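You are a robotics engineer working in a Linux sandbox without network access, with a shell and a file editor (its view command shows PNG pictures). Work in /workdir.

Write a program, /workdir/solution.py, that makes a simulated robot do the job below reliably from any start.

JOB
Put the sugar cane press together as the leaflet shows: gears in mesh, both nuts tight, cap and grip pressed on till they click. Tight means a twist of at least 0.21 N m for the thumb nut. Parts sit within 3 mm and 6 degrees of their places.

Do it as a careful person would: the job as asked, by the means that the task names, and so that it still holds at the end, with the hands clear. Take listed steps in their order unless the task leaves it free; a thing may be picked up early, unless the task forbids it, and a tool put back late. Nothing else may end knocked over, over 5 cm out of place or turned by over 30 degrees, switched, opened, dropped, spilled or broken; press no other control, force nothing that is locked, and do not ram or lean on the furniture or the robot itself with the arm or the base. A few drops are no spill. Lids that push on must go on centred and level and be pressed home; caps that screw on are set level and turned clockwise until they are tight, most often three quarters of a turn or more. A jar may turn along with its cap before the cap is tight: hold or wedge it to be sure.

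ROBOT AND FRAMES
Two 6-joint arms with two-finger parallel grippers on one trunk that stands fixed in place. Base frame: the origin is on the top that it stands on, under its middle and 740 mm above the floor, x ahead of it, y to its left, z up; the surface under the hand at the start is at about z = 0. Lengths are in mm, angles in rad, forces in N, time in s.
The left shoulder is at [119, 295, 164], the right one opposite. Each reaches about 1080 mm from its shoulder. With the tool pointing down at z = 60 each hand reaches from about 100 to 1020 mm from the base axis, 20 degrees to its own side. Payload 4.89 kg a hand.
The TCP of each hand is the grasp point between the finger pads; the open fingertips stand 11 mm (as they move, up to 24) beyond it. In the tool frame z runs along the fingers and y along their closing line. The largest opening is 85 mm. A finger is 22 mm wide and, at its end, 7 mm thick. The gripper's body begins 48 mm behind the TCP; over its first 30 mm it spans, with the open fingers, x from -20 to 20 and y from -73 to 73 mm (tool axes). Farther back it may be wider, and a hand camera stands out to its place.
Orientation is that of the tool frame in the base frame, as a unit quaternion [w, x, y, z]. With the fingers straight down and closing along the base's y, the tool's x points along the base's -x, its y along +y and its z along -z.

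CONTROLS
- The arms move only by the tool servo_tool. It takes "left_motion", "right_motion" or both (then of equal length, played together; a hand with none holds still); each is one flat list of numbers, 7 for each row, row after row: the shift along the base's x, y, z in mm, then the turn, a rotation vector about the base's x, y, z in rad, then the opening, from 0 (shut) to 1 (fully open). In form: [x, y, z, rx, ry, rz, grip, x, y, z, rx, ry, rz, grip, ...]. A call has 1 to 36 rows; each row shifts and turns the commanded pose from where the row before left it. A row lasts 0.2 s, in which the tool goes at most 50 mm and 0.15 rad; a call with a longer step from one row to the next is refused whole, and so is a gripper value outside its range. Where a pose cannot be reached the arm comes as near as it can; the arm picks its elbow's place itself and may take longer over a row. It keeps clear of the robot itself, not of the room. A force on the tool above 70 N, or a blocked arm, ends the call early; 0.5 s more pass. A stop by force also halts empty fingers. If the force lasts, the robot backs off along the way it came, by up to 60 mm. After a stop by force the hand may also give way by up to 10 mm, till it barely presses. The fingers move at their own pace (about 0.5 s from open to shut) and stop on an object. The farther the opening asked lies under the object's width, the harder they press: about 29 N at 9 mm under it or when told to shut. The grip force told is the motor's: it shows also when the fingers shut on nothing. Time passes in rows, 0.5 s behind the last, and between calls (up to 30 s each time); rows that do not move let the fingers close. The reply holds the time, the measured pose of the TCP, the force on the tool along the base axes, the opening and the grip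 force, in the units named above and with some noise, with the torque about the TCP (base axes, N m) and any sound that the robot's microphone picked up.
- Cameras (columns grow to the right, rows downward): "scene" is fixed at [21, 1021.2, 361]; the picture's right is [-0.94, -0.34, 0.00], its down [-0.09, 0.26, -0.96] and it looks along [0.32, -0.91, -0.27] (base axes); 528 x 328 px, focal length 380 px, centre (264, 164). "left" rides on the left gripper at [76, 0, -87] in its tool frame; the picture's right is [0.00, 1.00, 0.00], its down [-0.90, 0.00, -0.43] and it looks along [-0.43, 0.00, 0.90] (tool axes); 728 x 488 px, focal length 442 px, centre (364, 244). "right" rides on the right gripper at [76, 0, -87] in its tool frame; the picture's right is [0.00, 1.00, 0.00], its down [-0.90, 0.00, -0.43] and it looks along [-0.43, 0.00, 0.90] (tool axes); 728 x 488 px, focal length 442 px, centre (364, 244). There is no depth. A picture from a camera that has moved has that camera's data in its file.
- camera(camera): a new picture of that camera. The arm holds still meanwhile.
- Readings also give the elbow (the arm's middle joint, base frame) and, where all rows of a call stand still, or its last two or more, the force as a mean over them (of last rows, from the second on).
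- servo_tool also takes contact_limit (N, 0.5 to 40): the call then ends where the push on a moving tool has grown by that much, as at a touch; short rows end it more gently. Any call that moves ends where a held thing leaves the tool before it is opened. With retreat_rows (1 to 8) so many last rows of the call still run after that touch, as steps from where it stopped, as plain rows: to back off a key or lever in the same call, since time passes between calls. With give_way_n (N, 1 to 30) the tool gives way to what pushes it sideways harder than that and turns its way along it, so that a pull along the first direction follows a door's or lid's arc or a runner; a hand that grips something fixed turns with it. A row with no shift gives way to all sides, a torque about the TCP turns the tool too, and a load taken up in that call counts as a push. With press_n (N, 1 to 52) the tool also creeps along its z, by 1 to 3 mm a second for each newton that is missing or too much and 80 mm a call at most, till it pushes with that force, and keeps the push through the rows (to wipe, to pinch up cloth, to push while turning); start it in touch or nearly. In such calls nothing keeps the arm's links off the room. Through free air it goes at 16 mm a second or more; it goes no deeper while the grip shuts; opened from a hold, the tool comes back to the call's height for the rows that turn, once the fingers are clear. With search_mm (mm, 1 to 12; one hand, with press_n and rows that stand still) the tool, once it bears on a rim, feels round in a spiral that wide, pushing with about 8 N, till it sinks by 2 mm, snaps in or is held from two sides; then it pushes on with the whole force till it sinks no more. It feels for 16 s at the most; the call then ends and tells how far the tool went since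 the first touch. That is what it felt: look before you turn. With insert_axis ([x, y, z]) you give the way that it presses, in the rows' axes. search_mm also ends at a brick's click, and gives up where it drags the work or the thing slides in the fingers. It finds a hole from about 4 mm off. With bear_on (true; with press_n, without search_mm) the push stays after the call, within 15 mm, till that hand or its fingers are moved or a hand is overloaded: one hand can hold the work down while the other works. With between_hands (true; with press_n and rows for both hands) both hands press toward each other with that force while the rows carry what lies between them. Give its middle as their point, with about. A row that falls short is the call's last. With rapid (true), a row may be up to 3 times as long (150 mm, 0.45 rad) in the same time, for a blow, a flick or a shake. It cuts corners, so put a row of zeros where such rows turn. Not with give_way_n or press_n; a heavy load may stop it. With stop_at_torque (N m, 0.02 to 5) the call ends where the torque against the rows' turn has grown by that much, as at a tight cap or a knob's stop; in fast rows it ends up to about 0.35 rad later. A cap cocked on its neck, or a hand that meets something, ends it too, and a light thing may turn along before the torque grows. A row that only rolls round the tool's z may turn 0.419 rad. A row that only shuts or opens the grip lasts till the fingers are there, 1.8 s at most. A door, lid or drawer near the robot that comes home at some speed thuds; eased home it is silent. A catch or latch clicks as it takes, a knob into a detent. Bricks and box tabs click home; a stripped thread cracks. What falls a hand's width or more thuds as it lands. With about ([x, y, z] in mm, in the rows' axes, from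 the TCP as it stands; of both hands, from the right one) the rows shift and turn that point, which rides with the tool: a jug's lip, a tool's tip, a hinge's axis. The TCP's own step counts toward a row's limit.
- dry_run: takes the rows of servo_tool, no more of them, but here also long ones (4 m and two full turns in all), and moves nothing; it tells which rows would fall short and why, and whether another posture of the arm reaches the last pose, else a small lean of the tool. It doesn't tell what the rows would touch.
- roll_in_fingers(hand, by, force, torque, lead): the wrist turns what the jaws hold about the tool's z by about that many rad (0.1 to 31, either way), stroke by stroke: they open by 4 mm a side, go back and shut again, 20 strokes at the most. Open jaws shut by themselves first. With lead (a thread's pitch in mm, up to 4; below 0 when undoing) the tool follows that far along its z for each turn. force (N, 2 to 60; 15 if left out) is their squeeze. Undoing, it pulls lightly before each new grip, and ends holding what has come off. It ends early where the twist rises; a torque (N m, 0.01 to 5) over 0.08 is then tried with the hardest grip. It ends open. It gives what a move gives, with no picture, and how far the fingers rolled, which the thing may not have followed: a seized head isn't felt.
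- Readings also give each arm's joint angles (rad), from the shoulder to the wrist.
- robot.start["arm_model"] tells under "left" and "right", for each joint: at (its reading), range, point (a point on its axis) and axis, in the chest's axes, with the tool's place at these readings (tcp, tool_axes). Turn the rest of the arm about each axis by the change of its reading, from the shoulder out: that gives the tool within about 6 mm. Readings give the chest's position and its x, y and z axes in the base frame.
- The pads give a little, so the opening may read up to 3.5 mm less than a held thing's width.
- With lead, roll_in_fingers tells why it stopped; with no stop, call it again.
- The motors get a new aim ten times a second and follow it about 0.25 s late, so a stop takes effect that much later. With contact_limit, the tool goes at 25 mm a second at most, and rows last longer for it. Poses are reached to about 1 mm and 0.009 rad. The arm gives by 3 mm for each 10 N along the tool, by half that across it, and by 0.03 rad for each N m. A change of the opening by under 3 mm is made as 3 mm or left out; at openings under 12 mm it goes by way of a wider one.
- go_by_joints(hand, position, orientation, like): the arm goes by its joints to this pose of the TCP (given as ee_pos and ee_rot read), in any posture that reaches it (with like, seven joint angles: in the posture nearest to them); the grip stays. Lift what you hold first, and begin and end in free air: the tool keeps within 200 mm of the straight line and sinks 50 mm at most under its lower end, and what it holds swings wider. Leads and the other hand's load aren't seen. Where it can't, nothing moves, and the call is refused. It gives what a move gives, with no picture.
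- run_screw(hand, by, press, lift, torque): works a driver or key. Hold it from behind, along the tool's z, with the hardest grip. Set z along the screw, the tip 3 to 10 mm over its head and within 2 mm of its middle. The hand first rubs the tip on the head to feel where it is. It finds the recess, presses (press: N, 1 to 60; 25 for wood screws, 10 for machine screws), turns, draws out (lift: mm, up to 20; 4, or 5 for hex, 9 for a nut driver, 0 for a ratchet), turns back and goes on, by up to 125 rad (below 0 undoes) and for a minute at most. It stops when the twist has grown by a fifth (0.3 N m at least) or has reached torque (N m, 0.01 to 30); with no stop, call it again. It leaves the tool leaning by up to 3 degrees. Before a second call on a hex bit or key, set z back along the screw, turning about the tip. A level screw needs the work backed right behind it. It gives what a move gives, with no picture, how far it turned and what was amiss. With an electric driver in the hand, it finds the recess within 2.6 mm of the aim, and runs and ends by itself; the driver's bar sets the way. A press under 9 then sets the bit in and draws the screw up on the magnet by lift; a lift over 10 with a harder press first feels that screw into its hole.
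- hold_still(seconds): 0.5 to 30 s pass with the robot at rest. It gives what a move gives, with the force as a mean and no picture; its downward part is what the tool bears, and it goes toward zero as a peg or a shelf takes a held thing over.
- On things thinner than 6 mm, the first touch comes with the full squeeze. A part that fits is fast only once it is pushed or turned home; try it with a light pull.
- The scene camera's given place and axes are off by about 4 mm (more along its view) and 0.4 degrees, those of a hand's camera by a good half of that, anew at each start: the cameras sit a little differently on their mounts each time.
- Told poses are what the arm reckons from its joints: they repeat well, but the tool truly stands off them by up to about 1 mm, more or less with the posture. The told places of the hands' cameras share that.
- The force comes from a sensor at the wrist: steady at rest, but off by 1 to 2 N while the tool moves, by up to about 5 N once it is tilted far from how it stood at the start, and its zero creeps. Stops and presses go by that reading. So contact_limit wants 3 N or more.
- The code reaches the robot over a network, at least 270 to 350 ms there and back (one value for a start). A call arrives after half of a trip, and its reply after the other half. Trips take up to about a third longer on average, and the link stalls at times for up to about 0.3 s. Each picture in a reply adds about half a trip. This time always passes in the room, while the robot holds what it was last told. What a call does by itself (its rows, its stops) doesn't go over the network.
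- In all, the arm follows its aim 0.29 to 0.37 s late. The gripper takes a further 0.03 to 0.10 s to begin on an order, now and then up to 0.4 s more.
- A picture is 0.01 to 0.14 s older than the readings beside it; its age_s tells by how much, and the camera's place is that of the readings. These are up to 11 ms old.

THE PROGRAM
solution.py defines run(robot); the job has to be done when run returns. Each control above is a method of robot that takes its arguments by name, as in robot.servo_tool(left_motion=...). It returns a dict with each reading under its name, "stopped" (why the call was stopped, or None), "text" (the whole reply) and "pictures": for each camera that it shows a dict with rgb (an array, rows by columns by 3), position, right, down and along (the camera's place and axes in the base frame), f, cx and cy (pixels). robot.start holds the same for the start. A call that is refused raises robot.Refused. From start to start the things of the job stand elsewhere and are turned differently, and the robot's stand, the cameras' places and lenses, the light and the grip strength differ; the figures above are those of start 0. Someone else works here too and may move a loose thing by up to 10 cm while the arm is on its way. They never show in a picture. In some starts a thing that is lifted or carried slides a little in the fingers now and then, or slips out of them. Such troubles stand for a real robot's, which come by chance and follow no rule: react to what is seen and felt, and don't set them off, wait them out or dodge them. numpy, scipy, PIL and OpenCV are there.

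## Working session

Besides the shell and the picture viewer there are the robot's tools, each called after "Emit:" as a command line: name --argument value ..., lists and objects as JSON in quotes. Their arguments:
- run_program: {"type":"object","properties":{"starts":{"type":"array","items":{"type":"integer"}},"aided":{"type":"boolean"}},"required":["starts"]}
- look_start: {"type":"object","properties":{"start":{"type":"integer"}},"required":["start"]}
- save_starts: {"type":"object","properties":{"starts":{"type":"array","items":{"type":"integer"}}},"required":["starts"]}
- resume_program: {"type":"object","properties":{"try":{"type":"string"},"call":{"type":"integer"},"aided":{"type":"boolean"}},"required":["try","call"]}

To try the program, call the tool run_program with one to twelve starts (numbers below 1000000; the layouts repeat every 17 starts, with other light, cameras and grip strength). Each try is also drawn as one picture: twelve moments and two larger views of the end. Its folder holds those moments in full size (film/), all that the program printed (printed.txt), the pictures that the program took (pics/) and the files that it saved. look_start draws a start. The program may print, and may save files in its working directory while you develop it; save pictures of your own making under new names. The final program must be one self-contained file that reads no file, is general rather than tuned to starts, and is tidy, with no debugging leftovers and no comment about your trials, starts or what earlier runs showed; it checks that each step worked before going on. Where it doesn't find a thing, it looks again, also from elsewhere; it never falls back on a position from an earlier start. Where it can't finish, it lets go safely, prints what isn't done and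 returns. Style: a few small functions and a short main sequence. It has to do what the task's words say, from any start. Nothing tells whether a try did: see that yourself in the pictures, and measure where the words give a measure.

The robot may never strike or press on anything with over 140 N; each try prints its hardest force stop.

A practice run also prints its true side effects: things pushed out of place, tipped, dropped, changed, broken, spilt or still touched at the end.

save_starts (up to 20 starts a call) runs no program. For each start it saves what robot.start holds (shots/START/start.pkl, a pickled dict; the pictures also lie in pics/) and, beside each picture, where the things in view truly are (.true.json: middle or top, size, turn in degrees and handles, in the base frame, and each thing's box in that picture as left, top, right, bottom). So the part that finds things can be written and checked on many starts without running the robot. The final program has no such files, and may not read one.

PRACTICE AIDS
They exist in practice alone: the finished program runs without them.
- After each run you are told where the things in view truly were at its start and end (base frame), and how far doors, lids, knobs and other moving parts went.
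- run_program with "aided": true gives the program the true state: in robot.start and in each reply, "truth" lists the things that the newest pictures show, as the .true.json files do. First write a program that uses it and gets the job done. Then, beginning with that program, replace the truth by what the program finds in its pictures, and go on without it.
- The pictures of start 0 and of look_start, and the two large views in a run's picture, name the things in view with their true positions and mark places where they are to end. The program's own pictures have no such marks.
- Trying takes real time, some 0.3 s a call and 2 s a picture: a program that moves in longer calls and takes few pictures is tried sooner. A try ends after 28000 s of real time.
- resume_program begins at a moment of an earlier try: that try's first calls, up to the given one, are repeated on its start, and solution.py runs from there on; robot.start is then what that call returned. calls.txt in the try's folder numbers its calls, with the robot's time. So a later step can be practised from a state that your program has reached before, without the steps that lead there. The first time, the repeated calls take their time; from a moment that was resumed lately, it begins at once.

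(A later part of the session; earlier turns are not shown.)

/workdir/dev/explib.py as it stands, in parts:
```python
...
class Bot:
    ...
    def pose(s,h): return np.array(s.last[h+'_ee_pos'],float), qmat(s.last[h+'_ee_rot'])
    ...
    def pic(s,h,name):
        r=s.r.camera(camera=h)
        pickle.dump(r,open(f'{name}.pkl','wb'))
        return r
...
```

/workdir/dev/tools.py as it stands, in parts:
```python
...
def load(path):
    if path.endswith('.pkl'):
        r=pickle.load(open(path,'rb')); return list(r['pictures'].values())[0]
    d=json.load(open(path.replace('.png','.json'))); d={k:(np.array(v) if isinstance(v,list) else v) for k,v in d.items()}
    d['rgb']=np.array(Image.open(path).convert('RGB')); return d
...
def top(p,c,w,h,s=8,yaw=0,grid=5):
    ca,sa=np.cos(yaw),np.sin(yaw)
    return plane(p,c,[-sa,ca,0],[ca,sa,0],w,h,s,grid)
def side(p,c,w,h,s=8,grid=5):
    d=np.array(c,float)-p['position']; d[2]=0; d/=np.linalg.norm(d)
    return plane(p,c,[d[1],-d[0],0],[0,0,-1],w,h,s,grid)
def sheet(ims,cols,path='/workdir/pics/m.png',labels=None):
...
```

View /workdir/pics/m.png

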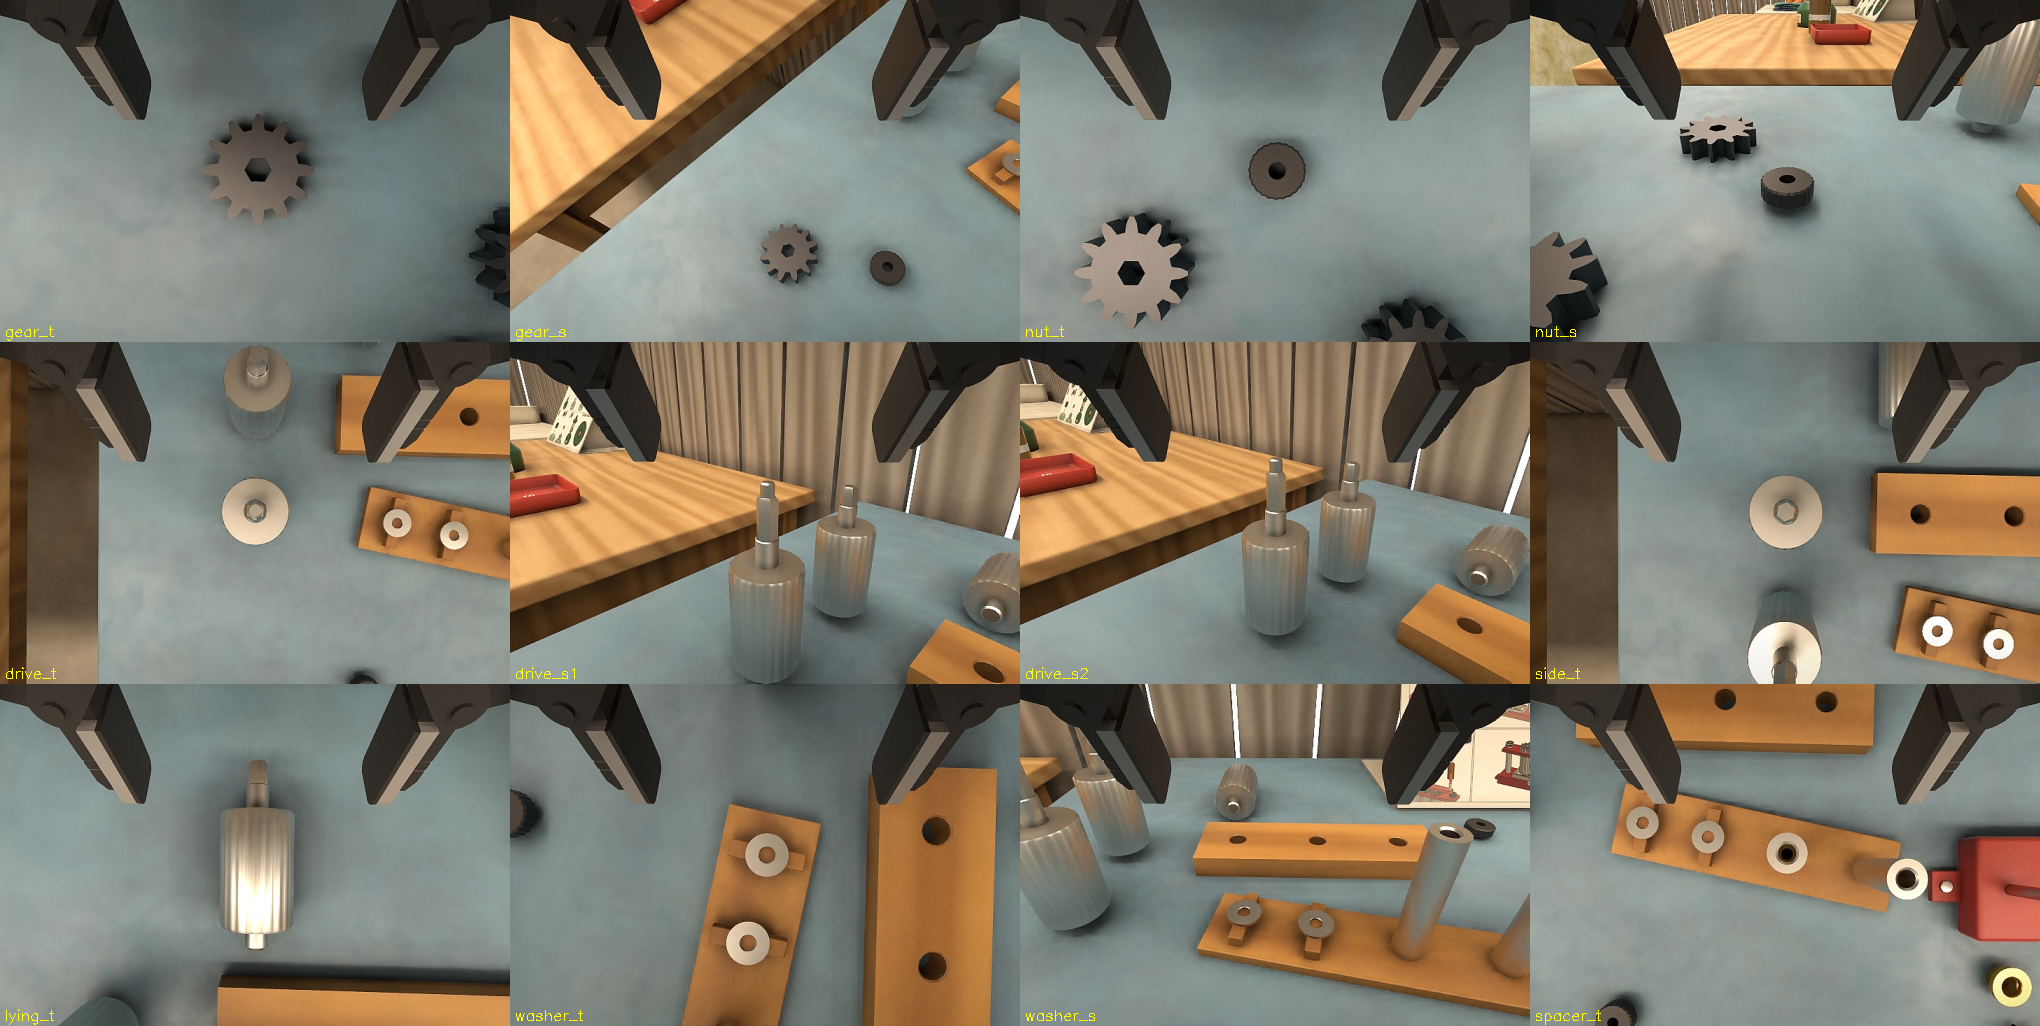

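View /workdir/pics/m2.png

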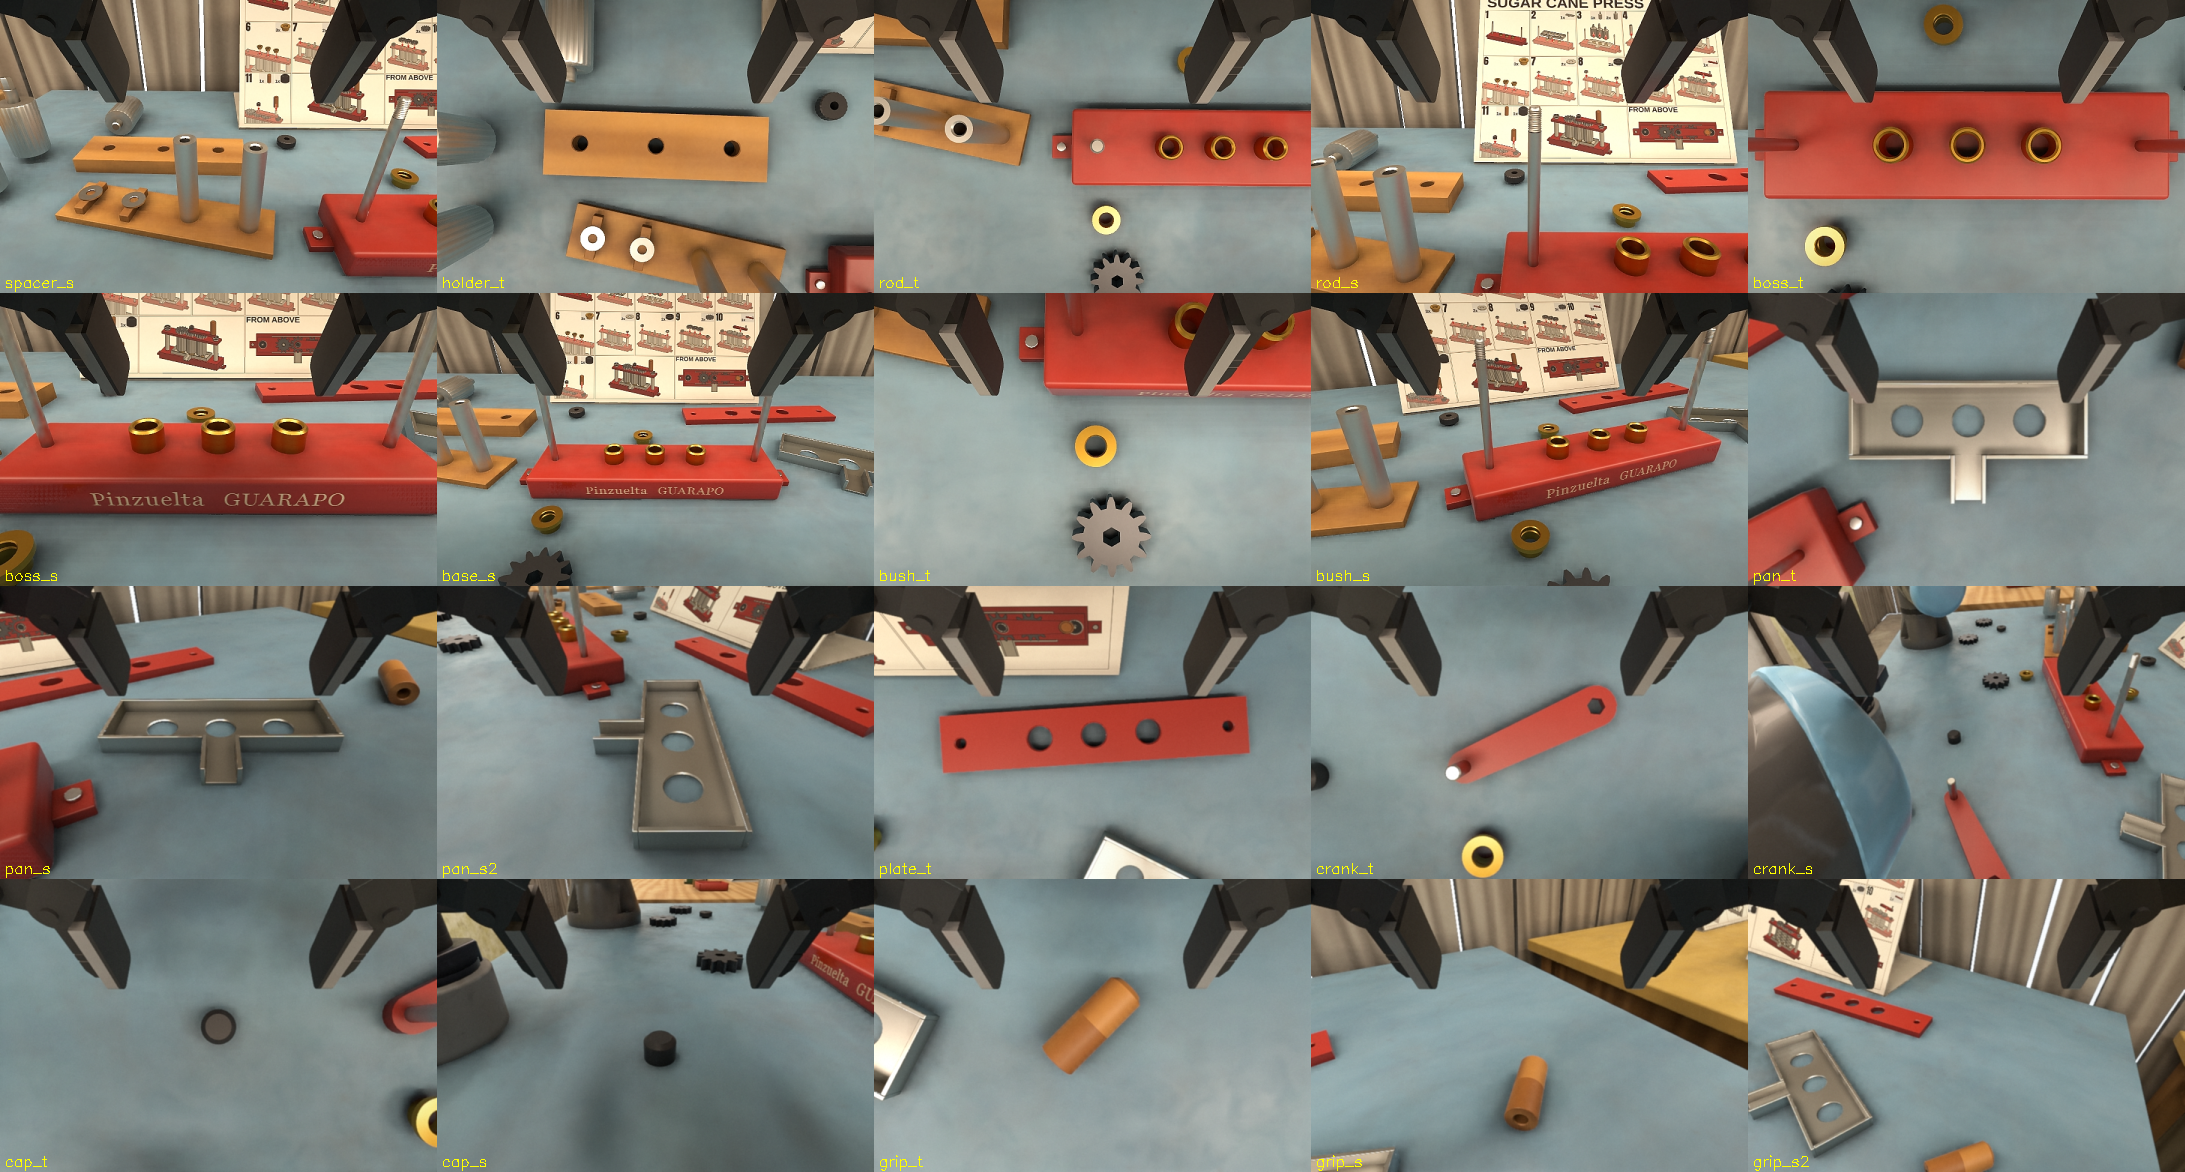

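```bash
cd /workdir/dev; python3 -c "
from tools import *
L=lambda n:load(f'../runs/005_start0/{n}.pkl')
ims=[top(L('gear_t'),[226,527,14],64,64,8),top(L('nut_t'),[276,456,14],64,64,8),top(L('bush_t'),[305,155,14],64,64,8),top(L('side_t'),[523,553,116],32,32,16),
top(L('drive_t'),[436,554,134],32,32,16),top(L('washer_t'),[427,432,19],64,64,8,yaw=np.radians(-12)),top(L('spacer_t'),[404,324,97],32,32,16),top(L('cap_t'),[167,-32,16],32,32,16)]
sheet(ims,4)
ims=[top(L('lying_t'),[638,456,23],64,140,6),side(L('drive_s2'),[436,554,70],64,140,6),side(L('rod_s'),[380,170,80],40,140,6),side(L('boss_s'),[380,50,40],64,140,6),top(L('grip_t'),[389,-405,12.5],50,140,6,yaw=np.radians(-40))]
sheet(ims,5,'/workdir/pics/m2.png')
"
```

```text
(no output)
```

View /workdir/pics/m.png

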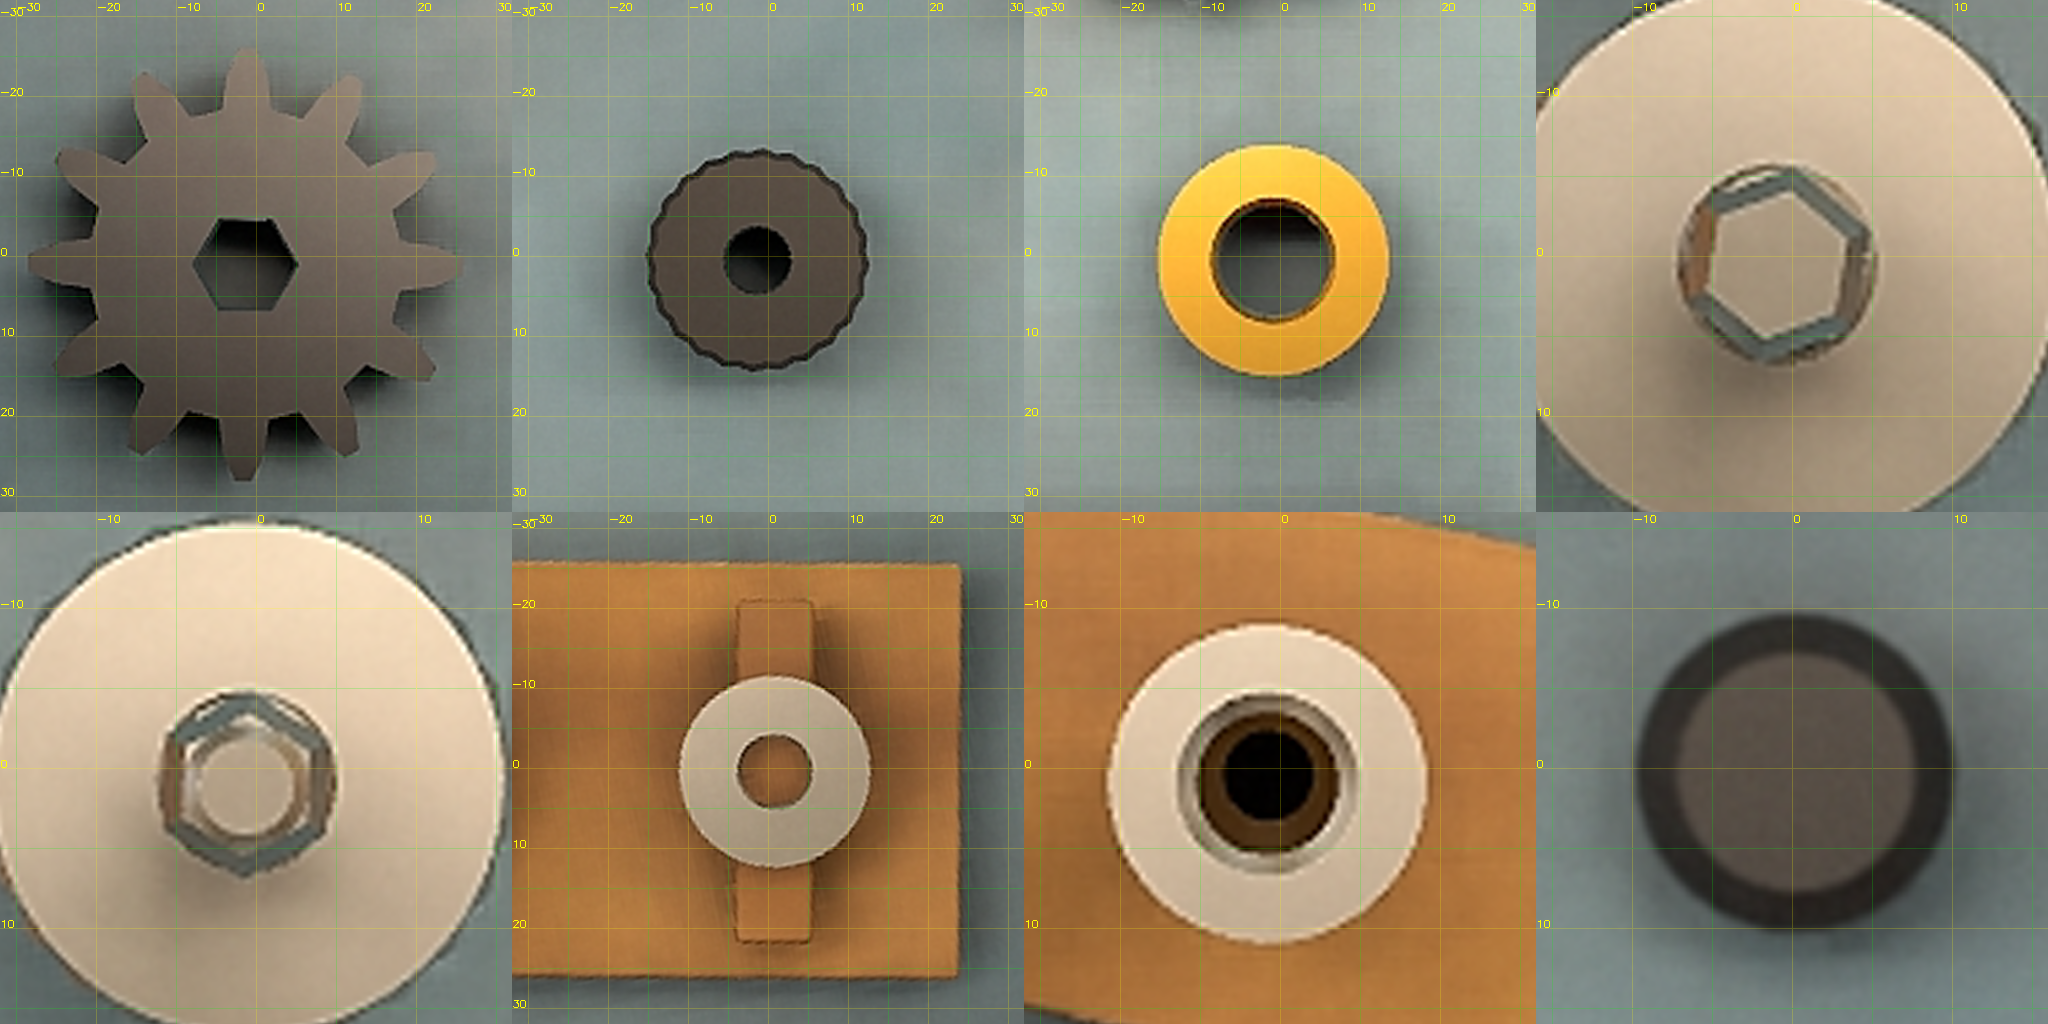

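View /workdir/pics/m2.png

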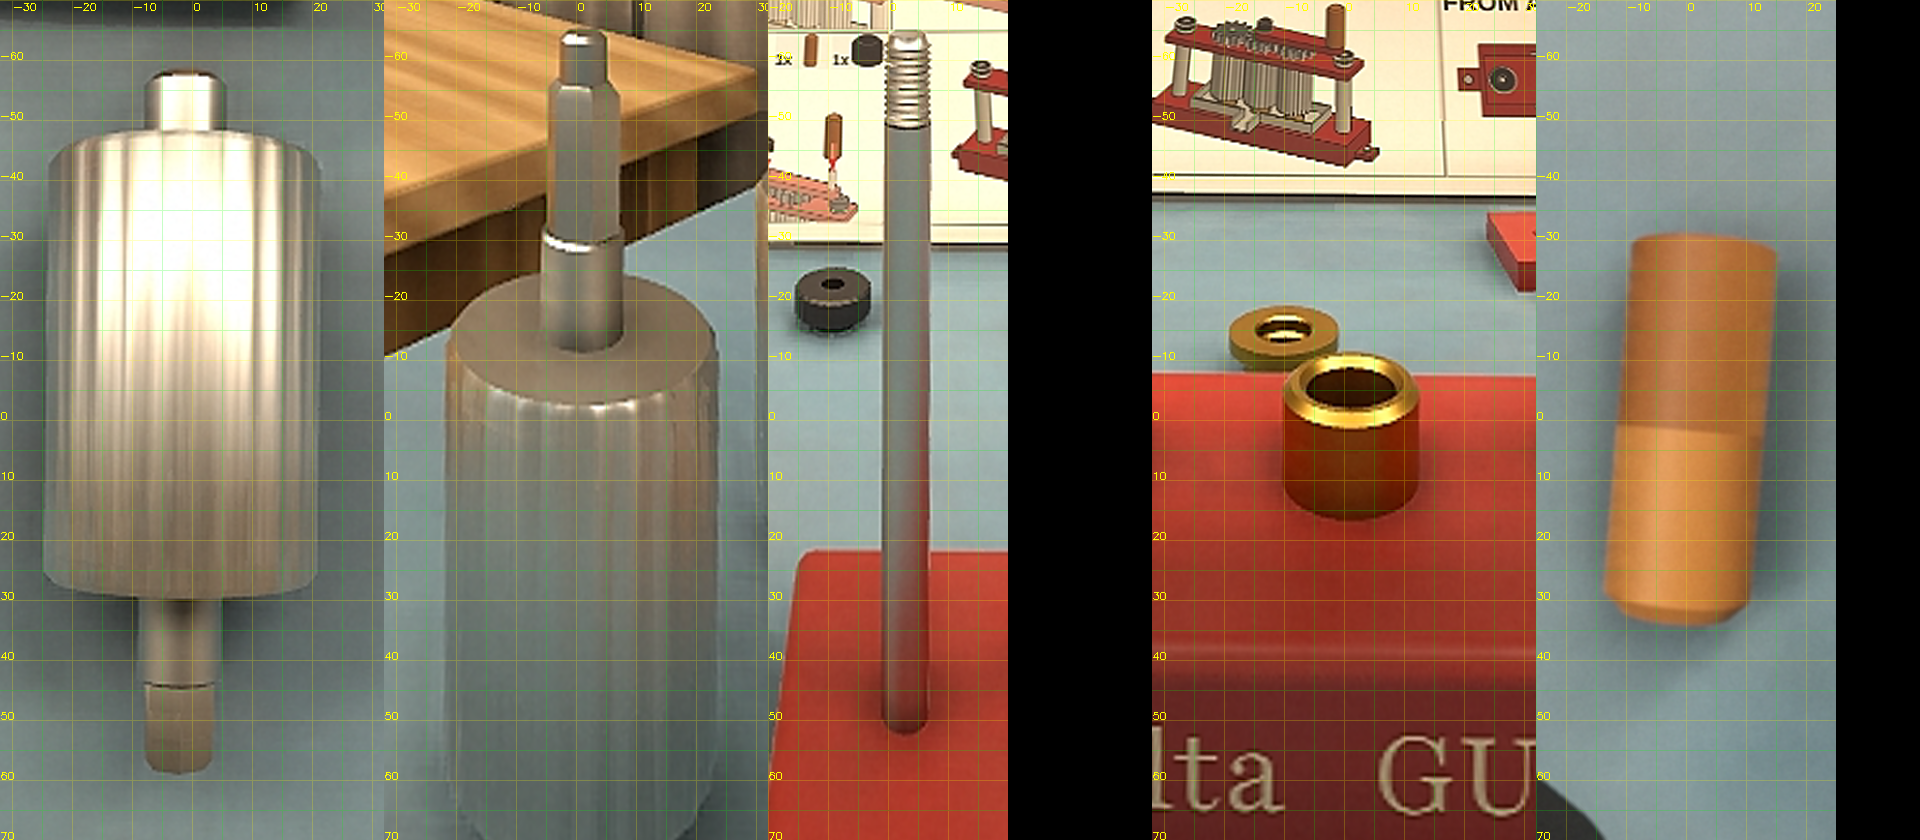

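```bash
cd /workdir
cat dev/explib.py > solution.py; cat >> solution.py <<'EOF'
def run(robot):
    b=Bot(robot); h='left'
    cp,cR=b.pose(h)
    def step(d,w=(0,0,0),g=1.,n=1,still=0,tag='',**kw):
        nonlocal cp,cR
        rows=[float(v) for v in list(np.array(d)/n)+list(np.array(w)/n)+[g]]*n+[0,0,0,0,0,0,g]*still
        r=robot.servo_tool(**{h+'_motion':rows},**kw); b.last=r
        cp=cp+d; cR=Rot.from_rotvec(w).as_matrix()@cR
        p,R=b.pose(h)
        print(tag,d,w,'t',r['time_s'],'err',np.round(p-cp,2),np.round(Rot.from_matrix(R@cR.T).as_rotvec(),4),r[h+'_ft_force'],r[h+'_opening'],r['stopped'])
        if r['stopped']: cp,cR=p,R
        return r
    step(np.array([380,150,250])-cp,n=8)
    for k in range(3): step([0,0,0])
    for d in ([.3,0,0],[.3,0,0],[.3,0,0],[.3,0,0],[-.5,0,0],[-.5,0,0],[-.5,0,0],[0,.5,0],[0,.5,0],[0,.5,0],[0,-1,0],[0,-1,0],[0,0,-10],[0,0,-10],[0,0,-10],[0,0,30]):
        step(d,still=1)
    for w in (.003,.003,.003,.003,-.005,-.005,-.005): step([0,0,0],[0,0,w],still=1)
    step([0,100,0],n=3,still=2); step([0,0,0]); step([0,-100,0],n=3,still=2); step([0,0,0])
    # fingertip reach by opening
    step(np.array([180,260,60])-cp+[0,0,190],n=8)
    step([0,0,-200],n=5,still=2)
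    for g in (1,.8,.65,.5,.35,.25,.12,0):
        step([0,0,0],g=g,still=3)
        b.pic(h,f'fing{g}')
        step([0,0,32-cp[2]],g=g,still=1)
        r=step([0,0,-30],g=g,n=20,contact_limit=4,tag='touch')
        print('TOUCH',g,r[h+'_opening'],r[h+'_ee_pos'],r[h+'_ft_force'])
        r=robot.hold_still(seconds=0.5);print('  still',r[h+'_ee_pos'],r[h+'_ft_force'])
        step([0,0,50-cp[2]],g=g,n=2)
    print(r['text'])
EOF
```

```text
(no output)
```

Emit:
run_program --starts '[0]'

```text
start 0: the program ran to its end; ended at 135 s after 81 calls; force stops 0; side effects: none; picture: runs/006_start0/film.png
truly, at the start (base frame, mm): juice pan middle [397.0, -205.0, 8.0], turned -117.0 degrees; side roller middle [638.0, 456.0, 23.0], turned 90.0 degrees; drive roller middle [436.0, 554.0, 67.0], turned -92.0 degrees; side roller middle [523.0, 553.0, 58.0], turned 20.0 degrees; spacer tube middle [404.0, 324.0, 52.0], turned -102.0 degrees; washer middle [427.0, 432.0, 18.0], turned -102.0 degrees; spacer tube middle [392.0, 266.0, 52.0], turned -102.0 degrees; washer middle [417.0, 383.0, 18.0], turned -102.0 degrees; top plate middle [564.0, -138.0, 5.0], turned -86.0 degrees; bronze bushing middle [470.0, 68.0, 7.0], turned 144.0 degrees; gear wheel middle [226.0, 527.0, 7.0], turned 0.0 degrees; bronze bushing middle [305.0, 155.0, 7.0], turned 64.0 degrees; gear wheel middle [181.0, 387.0, 7.0], turned 120.0 degrees; gear wheel middle [242.0, 143.0, 7.0], turned 91.0 degrees; thumb nut middle [276.0, 456.0, 7.0], turned -33.0 degrees; thumb nut middle [562.0, 192.0, 7.0], turned -62.0 degrees
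truly, at the end (base frame, mm): juice pan middle [397.0, -205.0, 8.0], turned -117.0 degrees; side roller middle [638.0, 456.0, 23.0], turned 90.0 degrees; drive roller middle [436.0, 554.0, 67.0], turned -92.0 degrees; side roller middle [523.0, 553.0, 58.0], turned 20.0 degrees; spacer tube middle [404.0, 324.0, 52.0], turned -102.0 degrees; washer middle [427.0, 432.0, 18.0], turned -102.0 degrees; spacer tube middle [392.0, 266.0, 52.0], turned -102.0 degrees; washer middle [417.0, 383.0, 18.0], turned -102.0 degrees; top plate middle [564.0, -138.0, 5.0], turned -86.0 degrees; bronze bushing middle [470.0, 68.0, 7.0], turned 144.0 degrees; gear wheel middle [226.0, 527.0, 7.0], turned 0.0 degrees; bronze bushing middle [305.0, 155.0, 7.0], turned 64.0 degrees; gear wheel middle [181.0, 387.0, 7.0], turned 120.0 degrees; gear wheel middle [242.0, 143.0, 7.0], turned 91.0 degrees; thumb nut middle [276.0, 456.0, 7.0], turned -33.0 degrees; thumb nut middle [562.0, 192.0, 7.0], turned -62.0 degrees
3, 259.3, 140.6] [0.8, -0.1, 0.5]
 [0, 0, np.float64(48.0)] (0, 0, 0) t 101.4 err [ -1.4   0.  138.5] [-0.    -0.002  0.003] [0.2, 0.1, -0.3] 29.3 None
 [0, 0, 0] (0, 0, 0) t 103.3 err [ -1.3   0.  138.3] [0.    0.    0.003] [0.2, 0.1, 0.0] 21.3 None
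 [0, 0, np.float64(-18.0)] (0, 0, 0) t 105.2 err [ -1.2   0.  139.1] [0.    0.    0.003] [0.2, 0.0, 1.0] 21.3 None
touch [0, 0, -30] (0, 0, 0) t 110.0 err [ -0.9  -0.2 138.6] [0.    0.    0.003] [0.4, -0.1, 0.8] 21.3 None
TOUCH 0.25 21.3 [179.1, 259.8, 140.6] [0.4, -0.1, 0.8]
  still [179.1, 259.9, 140.7] [0.4, 0.1, 0.6]
 [0, 0, np.float64(48.0)] (0, 0, 0) t 112.7 err [ -1.4  -0.2 138.7] [-0.    -0.002  0.003] [0.3, -0.2, 0.0] 21.3 None
 [0, 0, 0] (0, 0, 0) t 114.6 err [ -1.4  -0.2 138.5] [0.    0.    0.003] [0.4, -0.4, 0.2] 10.3 None
 [0, 0, np.float64(-18.0)] (0, 0, 0) t 116.4 err [ -1.2   0.  139.2] [0.    0.    0.003] [0.4, 0.0, 0.5] 10.3 None
touch [0, 0, -30] (0, 0, 0) t 121.3 err [ -1.1  -0.5 138.6] [0.    0.    0.003] [0.3, 0.1, 0.5] 10.3 None
TOUCH 0.12 10.3 [178.9, 259.5, 140.6] [0.3, 0.1, 0.5]
  still [178.9, 259.5, 140.6] [0.4, -0.1, 0.5]
 [0, 0, np.float64(48.0)] (0, 0, 0) t 123.9 err [ -1.6  -0.4 138.7] [0.    0.    0.003] [0.6, 0.0, 0.6] 10.3 None
 [0, 0, 0] (0, 0, 0) t 125.8 err [ -1.6  -0.4 138.5] [0.    0.    0.003] [0.4, 0.1, 0.4] 0.0 None
 [0, 0, np.float64(-18.0)] (0, 0, 0) t 127.6 err [ -1.6  -0.4 139.1] [0.    0.    0.003] [0.6, -0.1, 0.3] 0.0 None
touch [0, 0, -30] (0, 0, 0) t 132.5 err [ -0.8  -0.5 138.6] [0.    0.    0.003] [0.0, 0.2, 0.5] 0.0 None
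TOUCH 0 0.0 [179.2, 259.5, 140.6] [0.0, 0.2, 0.5]
  still [179.2, 259.5, 140.7] [0.2, -0.1, 0.7]
 [0, 0, np.float64(48.0)] (0, 0, 0) t 135.1 err [ -0.9  -0.4 138.8] [-0.    -0.002  0.003] [0.2, 0.0, 0.0] 0.0 None
time_s: 133.8
left_ee_pos: [179.2, 259.5, 140.7]
left_ee_rot: [0.0, 0.0, 1.0, 0.0]
left_ft_force: [0.2, -0.1, 0.7]
left_mean force: [0.09, 0.09, 0.59]
left_moment: [0.02, 0.02, 0.02]
left_opening: 0.0
left_grip_force: 20.5
left_joint angles: [0.195, -0.935, 0.0, 2.592, 1.656, 1.571, 0.195]
left_elbow: [-277.0, 480.0, 416.1]
right_ee_pos: [558.5, -52.8, 321.2]
right_ee_rot: [0.0, 0.0, 1.0, 0.0]
right_ft_force: [0.3, 0.4, 0.3]
right_mean force: [0.26, 0.4, 0.12]
right_moment: [-0.06, 0.05, 0.0]
right_opening: 85.1
right_grip_force: 0.1
right_joint angles: [0.417, 0.269, 0.0, 1.33, 1.599, 1.571, 0.417]
right_elbow: [159.8, -367.9, 574.0]
chest position: [0.1, 0.1, 164.1]
chest axes: [[1.0, 0.0, 0.0], [0.0, 1.0, 0.0], [0.0, 0.0, 1.0]]
```

```bash
cd /workdir; cut -c1-220 runs/006_start0/printed.txt | head -95
```

```text
 [ -47.6 -295.9  -55.6] (0, 0, 0) t 2.5 err [-0.8 -0.3 -0.6] [0.002 0.    0.   ] [0.7, -0.4, 0.4] 85.1 None
 [0, 0, 0] (0, 0, 0) t 3.6 err [-0.6 -0.1 -0.5] [0. 0. 0.] [0.5, -0.2, 0.3] 85.1 None
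 [0, 0, 0] (0, 0, 0) t 4.8 err [-0.6 -0.1 -0.6] [0. 0. 0.] [0.5, -0.2, 0.6] 85.1 None
 [0, 0, 0] (0, 0, 0) t 5.9 err [-0.6 -0.1 -0.6] [0. 0. 0.] [0.5, 0.0, 0.4] 85.1 None
 [0.3, 0, 0] (0, 0, 0) t 7.2 err [-0.9 -0.1 -0.5] [0. 0. 0.] [0.5, -0.2, 0.5] 85.1 None
 [0.3, 0, 0] (0, 0, 0) t 8.5 err [-0.4 -0.1 -0.4] [0. 0. 0.] [0.2, 0.0, 0.2] 85.1 None
 [0.3, 0, 0] (0, 0, 0) t 9.8 err [-0.7 -0.1 -0.4] [0. 0. 0.] [0.2, 0.1, 0.2] 85.1 None
 [0.3, 0, 0] (0, 0, 0) t 11.1 err [-1.  -0.1 -0.4] [0. 0. 0.] [0.4, 0.2, 0.2] 85.1 None
 [-0.5, 0, 0] (0, 0, 0) t 12.4 err [-0.5 -0.1 -0.4] [0. 0. 0.] [0.6, 0.1, 0.2] 85.1 None
 [-0.5, 0, 0] (0, 0, 0) t 13.7 err [-0.  -0.1 -0.4] [0. 0. 0.] [0.2, 0.0, 0.1] 85.1 None
 [-0.5, 0, 0] (0, 0, 0) t 15.0 err [-0.4 -0.6 -0.3] [0. 0. 0.] [0.6, 0.2, 0.0] 85.1 None
 [0, 0.5, 0] (0, 0, 0) t 16.3 err [-0.7  0.2 -0.6] [0. 0. 0.] [0.6, 0.2, 0.0] 85.1 None
 [0, 0.5, 0] (0, 0, 0) t 17.6 err [-0.7 -0.4 -0.5] [0. 0. 0.] [0.9, 0.0, -0.1] 85.1 None
 [0, 0.5, 0] (0, 0, 0) t 18.9 err [-0.1  0.3 -0.6] [0. 0. 0.] [0.4, 0.0, -0.1] 85.1 None
 [0, -1, 0] (0, 0, 0) t 20.2 err [-0.8 -0.1 -0.6] [0. 0. 0.] [0.6, 0.0, 0.3] 85.1 None
 [0, -1, 0] (0, 0, 0) t 21.4 err [-0.3 -0.1 -0.7] [0. 0. 0.] [0.4, 0.2, 0.0] 85.1 None
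 [0, 0, -10] (0, 0, 0) t 22.8 err [-0.3  0.   0.1] [0. 0. 0.] [0.4, 0.2, 0.4] 85.1 None
 [0, 0, -10] (0, 0, 0) t 24.0 err [-0.4 -0.1 -0.6] [0. 0. 0.] [0.2, -0.2, 0.7] 85.1 None
 [0, 0, -10] (0, 0, 0) t 25.3 err [-0.2  0.  -0.6] [0. 0. 0.] [0.3, -0.5, 0.9] 85.1 None
 [0, 0, 30] (0, 0, 0) t 26.6 err [-0.2  0.1 -0.5] [0. 0. 0.] [0.5, -0.2, 0.0] 85.1 None
 [0, 0, 0] [0, 0, 0.003] t 27.9 err [-0.2  0.1 -0.6] [ 0.     0.    -0.003] [0.5, -0.2, 0.0] 85.1 None
 [0, 0, 0] [0, 0, 0.003] t 29.2 err [-0.2  0.1 -0.6] [0.    0.    0.004] [0.5, -0.1, -0.3] 85.1 None
 [0, 0, 0] [0, 0, 0.003] t 30.5 err [-0.2  0.1 -0.6] [0.    0.    0.001] [0.5, -0.1, 0.0] 85.1 None
 [0, 0, 0] [0, 0, 0.003] t 31.8 err [-0.2  0.1 -0.6] [ 0.     0.    -0.002] [0.6, -0.1, 0.0] 85.1 None
 [0, 0, 0] [0, 0, -0.005] t 33.1 err [-0.2  0.1 -0.6] [0.    0.    0.003] [0.6, -0.3, 0.0] 85.1 None
 [0, 0, 0] [0, 0, -0.005] t 34.4 err [-0.2  0.1 -0.6] [ 0.     0.    -0.004] [0.4, -0.2, 0.0] 85.1 None
 [0, 0, 0] [0, 0, -0.005] t 35.7 err [-0.2  0.1 -0.6] [0.    0.    0.003] [0.8, -0.2, 0.0] 85.1 None
 [0, 100, 0] (0, 0, 0) t 37.6 err [-0.7 -0.4 -0.6] [0.    0.    0.003] [0.4, -0.5, 0.6] 85.1 None
 [0, 0, 0] (0, 0, 0) t 38.7 err [-0.7 -0.4 -0.7] [0.    0.    0.003] [0.3, -0.5, 0.5] 85.1 None
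 [0, -100, 0] (0, 0, 0) t 40.6 err [-1.  -0.3 -0.6] [0.    0.    0.001] [0.1, -0.2, 0.5] 85.1 None
 [0, 0, 0] (0, 0, 0) t 41.7 err [-1.  -0.2 -0.5] [0.    0.    0.001] [0.4, -0.3, 0.2] 85.1 None
 [-199.7  110.5    0. ] (0, 0, 0) t 44.2 err [-0.9 -0.9 -0.6] [-0.002 -0.004  0.003] [0.1, 0.5, 0.1] 85.1 None
 [0, 0, -200] (0, 0, 0) t 45.7 err [-0.8 -0.5 91.3] [0.    0.002 0.003] [0.6, -0.2, 0.8] 85.1 None
 [0, 0, 0] (0, 0, 0) t 47.4 err [-0.8 -0.5 91. ] [0.    0.    0.003] [0.3, 0.2, 0.5] 85.1 None
 [0, 0, np.float64(-18.0)] (0, 0, 0) t 49.0 err [ -0.8  -0.5 109. ] [0.    0.    0.003] [0.6, -0.1, 0.7] 85.1 None
touch [0, 0, -30] (0, 0, 0) t 53.9 err [ -0.8  -0.5 139. ] [0.    0.    0.003] [0.5, -0.1, 0.7] 85.1 None
TOUCH 1 85.1 [179.2, 259.5, 141.0] [0.5, -0.1, 0.7]
  still [179.2, 259.5, 141.0] [0.7, 0.0, 0.5]
 [0, 0, np.float64(48.0)] (0, 0, 0) t 56.6 err [ -1.6  -0.5 138.3] [-0.    -0.002  0.003] [0.5, -0.1, 0.0] 85.1 None
 [0, 0, 0] (0, 0, 0) t 58.5 err [ -1.6  -0.5 138.3] [0.    0.    0.003] [0.6, -0.2, 0.3] 68.4 None
 [0, 0, np.float64(-18.0)] (0, 0, 0) t 60.3 err [ -1.6  -0.5 138.9] [0.    0.    0.003] [1.0, -0.1, 0.4] 68.4 None
touch [0, 0, -30] (0, 0, 0) t 65.2 err [-1.000e-01 -4.000e-01  1.392e+02] [0.    0.    0.003] [0.6, -0.1, 0.3] 68.4 None
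TOUCH 0.8 68.4 [179.9, 259.6, 141.2] [0.6, -0.1, 0.3]
  still [179.9, 259.6, 141.3] [0.5, -0.2, 0.3]
 [0, 0, np.float64(48.0)] (0, 0, 0) t 67.8 err [ -0.9  -0.5 138.3] [-0.    -0.002  0.003] [0.2, -0.2, 0.1] 68.4 None
 [0, 0, 0] (0, 0, 0) t 69.7 err [ -0.8  -0.5 138.2] [0.    0.    0.003] [0.6, -0.2, 0.2] 55.1 None
 [0, 0, np.float64(-18.0)] (0, 0, 0) t 71.5 err [ -0.9  -0.8 138.6] [0.    0.    0.003] [0.5, -0.2, 0.8] 55.1 None
touch [0, 0, -30] (0, 0, 0) t 76.4 err [ -0.7  -0.4 138.4] [0.    0.    0.003] [0.9, 0.0, 0.7] 55.1 None
TOUCH 0.65 55.1 [179.3, 259.6, 140.4] [0.9, 0.0, 0.7]
  still [179.3, 259.6, 140.5] [0.7, -0.1, 0.5]
 [0, 0, np.float64(48.0)] (0, 0, 0) t 79.0 err [ -1.2  -0.5 138.9] [-0.    -0.002  0.003] [0.4, -0.6, 0.1] 55.1 None
 [0, 0, 0] (0, 0, 0) t 80.9 err [ -1.2  -0.4 138.8] [0.    0.    0.003] [0.3, -0.3, 0.2] 42.6 None
 [0, 0, np.float64(-18.0)] (0, 0, 0) t 82.7 err [ -1.1  -0.7 139. ] [0.    0.    0.003] [0.1, 0.3, 0.7] 42.6 None
touch [0, 0, -30] (0, 0, 0) t 87.6 err [ -0.8  -0.5 139.1] [0.    0.    0.003] [0.5, 0.1, 0.6] 42.6 None
TOUCH 0.5 42.6 [179.2, 259.5, 141.1] [0.5, 0.1, 0.6]
  still [179.2, 259.5, 141.2] [0.4, 0.0, 0.5]
 [0, 0, np.float64(48.0)] (0, 0, 0) t 90.2 err [ -1.2  -0.7 138.9] [-0.    -0.002  0.003] [0.2, -0.1, 0.2] 42.6 None
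 [0, 0, 0] (0, 0, 0) t 92.1 err [ -1.1  -0.7 138.7] [0.    0.    0.003] [0.4, -0.2, 0.1] 29.3 None
 [0, 0, np.float64(-18.0)] (0, 0, 0) t 93.9 err [ -1.1  -0.3 139.1] [0.    0.    0.003] [0.8, -0.1, 0.6] 29.3 None
touch [0, 0, -30] (0, 0, 0) t 98.8 err [ -0.7  -0.7 138.5] [0.    0.    0.003] [0.8, -0.1, 0.8] 29.3 None
TOUCH 0.35 29.3 [179.3, 259.3, 140.5] [0.8, -0.1, 0.8]
  still [179.3, 259.3, 140.6] [0.8, -0.1, 0.5]
 [0, 0, np.float64(48.0)] (0, 0, 0) t 101.4 err [ -1.4   0.  138.5] [-0.    -0.002  0.003] [0.2, 0.1, -0.3] 29.3 None
 [0, 0, 0] (0, 0, 0) t 103.3 err [ -1.3   0.  138.3] [0.    0.    0.003] [0.2, 0.1, 0.0] 21.3 None
 [0, 0, np.float64(-18.0)] (0, 0, 0) t 105.2 err [ -1.2   0.  139.1] [0.    0.    0.003] [0.2, 0.0, 1.0] 21.3 None
touch [0, 0, -30] (0, 0, 0) t 110.0 err [ -0.9  -0.2 138.6] [0.    0.    0.003] [0.4, -0.1, 0.8] 21.3 None
TOUCH 0.25 21.3 [179.1, 259.8, 140.6] [0.4, -0.1, 0.8]
  still [179.1, 259.9, 140.7] [0.4, 0.1, 0.6]
 [0, 0, np.float64(48.0)] (0, 0, 0) t 112.7 err [ -1.4  -0.2 138.7] [-0.    -0.002  0.003] [0.3, -0.2, 0.0] 21.3 None
 [0, 0, 0] (0, 0, 0) t 114.6 err [ -1.4  -0.2 138.5] [0.    0.    0.003] [0.4, -0.4, 0.2] 10.3 None
 [0, 0, np.float64(-18.0)] (0, 0, 0) t 116.4 err [ -1.2   0.  139.2] [0.    0.    0.003] [0.4, 0.0, 0.5] 10.3 None
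touch [0, 0, -30] (0, 0, 0) t 121.3 err [ -1.1  -0.5 138.6] [0.    0.    0.003] [0.3, 0.1, 0.5] 10.3 None
TOUCH 0.12 10.3 [178.9, 259.5, 140.6] [0.3, 0.1, 0.5]
  still [178.9, 259.5, 140.6] [0.4, -0.1, 0.5]
 [0, 0, np.float64(48.0)] (0, 0, 0) t 123.9 err [ -1.6  -0.4 138.7] [0.    0.    0.003] [0.6, 0.0, 0.6] 10.3 None
 [0, 0, 0] (0, 0, 0) t 125.8 err [ -1.6  -0.4 138.5] [0.    0.    0.003] [0.4, 0.1, 0.4] 0.0 None
 [0, 0, np.float64(-18.0)] (0, 0, 0) t 127.6 err [ -1.6  -0.4 139.1] [0.    0.    0.003] [0.6, -0.1, 0.3] 0.0 None
touch [0, 0, -30] (0, 0, 0) t 132.5 err [ -0.8  -0.5 138.6] [0.    0.    0.003] [0.0, 0.2, 0.5] 0.0 None
TOUCH 0 0.0 [179.2, 259.5, 140.6] [0.0, 0.2, 0.5]
  still [179.2, 259.5, 140.7] [0.2, -0.1, 0.7]
 [0, 0, np.float64(48.0)] (0, 0, 0) t 135.1 err [ -0.9  -0.4 138.8] [-0.    -0.002  0.003] [0.2, 0.0, 0.0] 0.0 None
time_s: 133.8
left_ee_pos: [179.2, 259.5, 140.7]
left_ee_rot: [0.0, 0.0, 1.0, 0.0]
left_ft_force: [0.2, -0.1, 0.7]
left_mean force: [0.09, 0.09, 0.59]
left_moment: [0.02, 0.02, 0.02]
left_opening: 0.0
left_grip_force: 20.5
left_joint angles: [0.195, -0.935, 0.0, 2.592, 1.656, 1.571, 0.195]
left_elbow: [-277.0, 480.0, 416.1]
right_ee_pos: [558.5, -52.8, 321.2]
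right_ee_rot: [0.0, 0.0, 1.0, 0.0]
right_ft_force: [0.3, 0.4, 0.3]
right_mean force: [0.26, 0.4, 0.12]
```

```bash
cd /workdir; cat dev/explib.py > solution.py; cat >> solution.py <<'EOF'
def run(robot):
    b=Bot(robot); h='left'
    cp,cR=b.pose(h)
    def step(d,w=(0,0,0),g=1.,n=1,still=0,tag='',**kw):
        nonlocal cp,cR
        rows=[float(v) for v in list(np.array(d)/n)+list(np.array(w)/n)+[g]]*n+[0,0,0,0,0,0,g]*still
        r=robot.servo_tool(**{h+'_motion':rows},**kw); b.last=r
        cp=cp+d; cR=Rot.from_rotvec(w).as_matrix()@cR
        p,R=b.pose(h)
        if tag: print(tag,np.round(cp,2),'err',np.round(p-cp,2),np.round(Rot.from_matrix(R@cR.T).as_rotvec(),4),r[h+'_joint angles'],r['stopped'])
        if r['stopped']: cp,cR=p,R
        return r
    d=np.array([180,260,300])-cp
    r=robot.dry_run(left_motion=[float(v) for v in d]+[0,0,0,1,0,0,-280,0,0,0,1]); print(r)
    r=robot.dry_run(left_motion=[float(v) for v in d]+[0,0,2,1,0,0,-280,0,0,0,1]); print(r)
    r=robot.dry_run(left_motion=[float(v) for v in d]+[0,0,4,1,0,0,-280,0,0,0,1]); print(r)
    r=robot.dry_run(left_motion=[0,0,-100,0,0,0,1]); print(r)
    step(np.array([380,150,250])-cp,n=8)
    for k in range(14): step([0,0,0],[0,0,.002],tag='yaw+')
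    for k in range(14): step([0,0,0],[0,0,-.002],tag='yaw-')
    for k in range(14): step([0,.2,0],tag='y+')
    for k in range(14): step([0,-.2,0],tag='y-')
    step(np.array([620,250,250])-cp,n=8)
    step(np.array([280,300,250])-cp,n=8)
    step([0,0,0],[0,0,1.5],n=11)
    step([0,0,-200],n=5,still=2,tag='down')
    for g in (1,.8,.65,.5,.35,.25,.12,0):
        step([0,0,0],g=g,still=3)
        step([0,0,30-cp[2]],g=g,still=1)
        r=step([0,0,-25],g=g,n=30,contact_limit=4)
        print('TOUCH',g,r[h+'_opening'],r[h+'_ee_pos'],r[h+'_ft_force'],r['stopped'])
        r=robot.hold_still(seconds=0.5);print('  still',r[h+'_ee_pos'],r[h+'_ft_force'])
        step([0,0,50-cp[2]],g=g,n=2)
    print('\n'*60)
EOF
```

```text
(no output)
```

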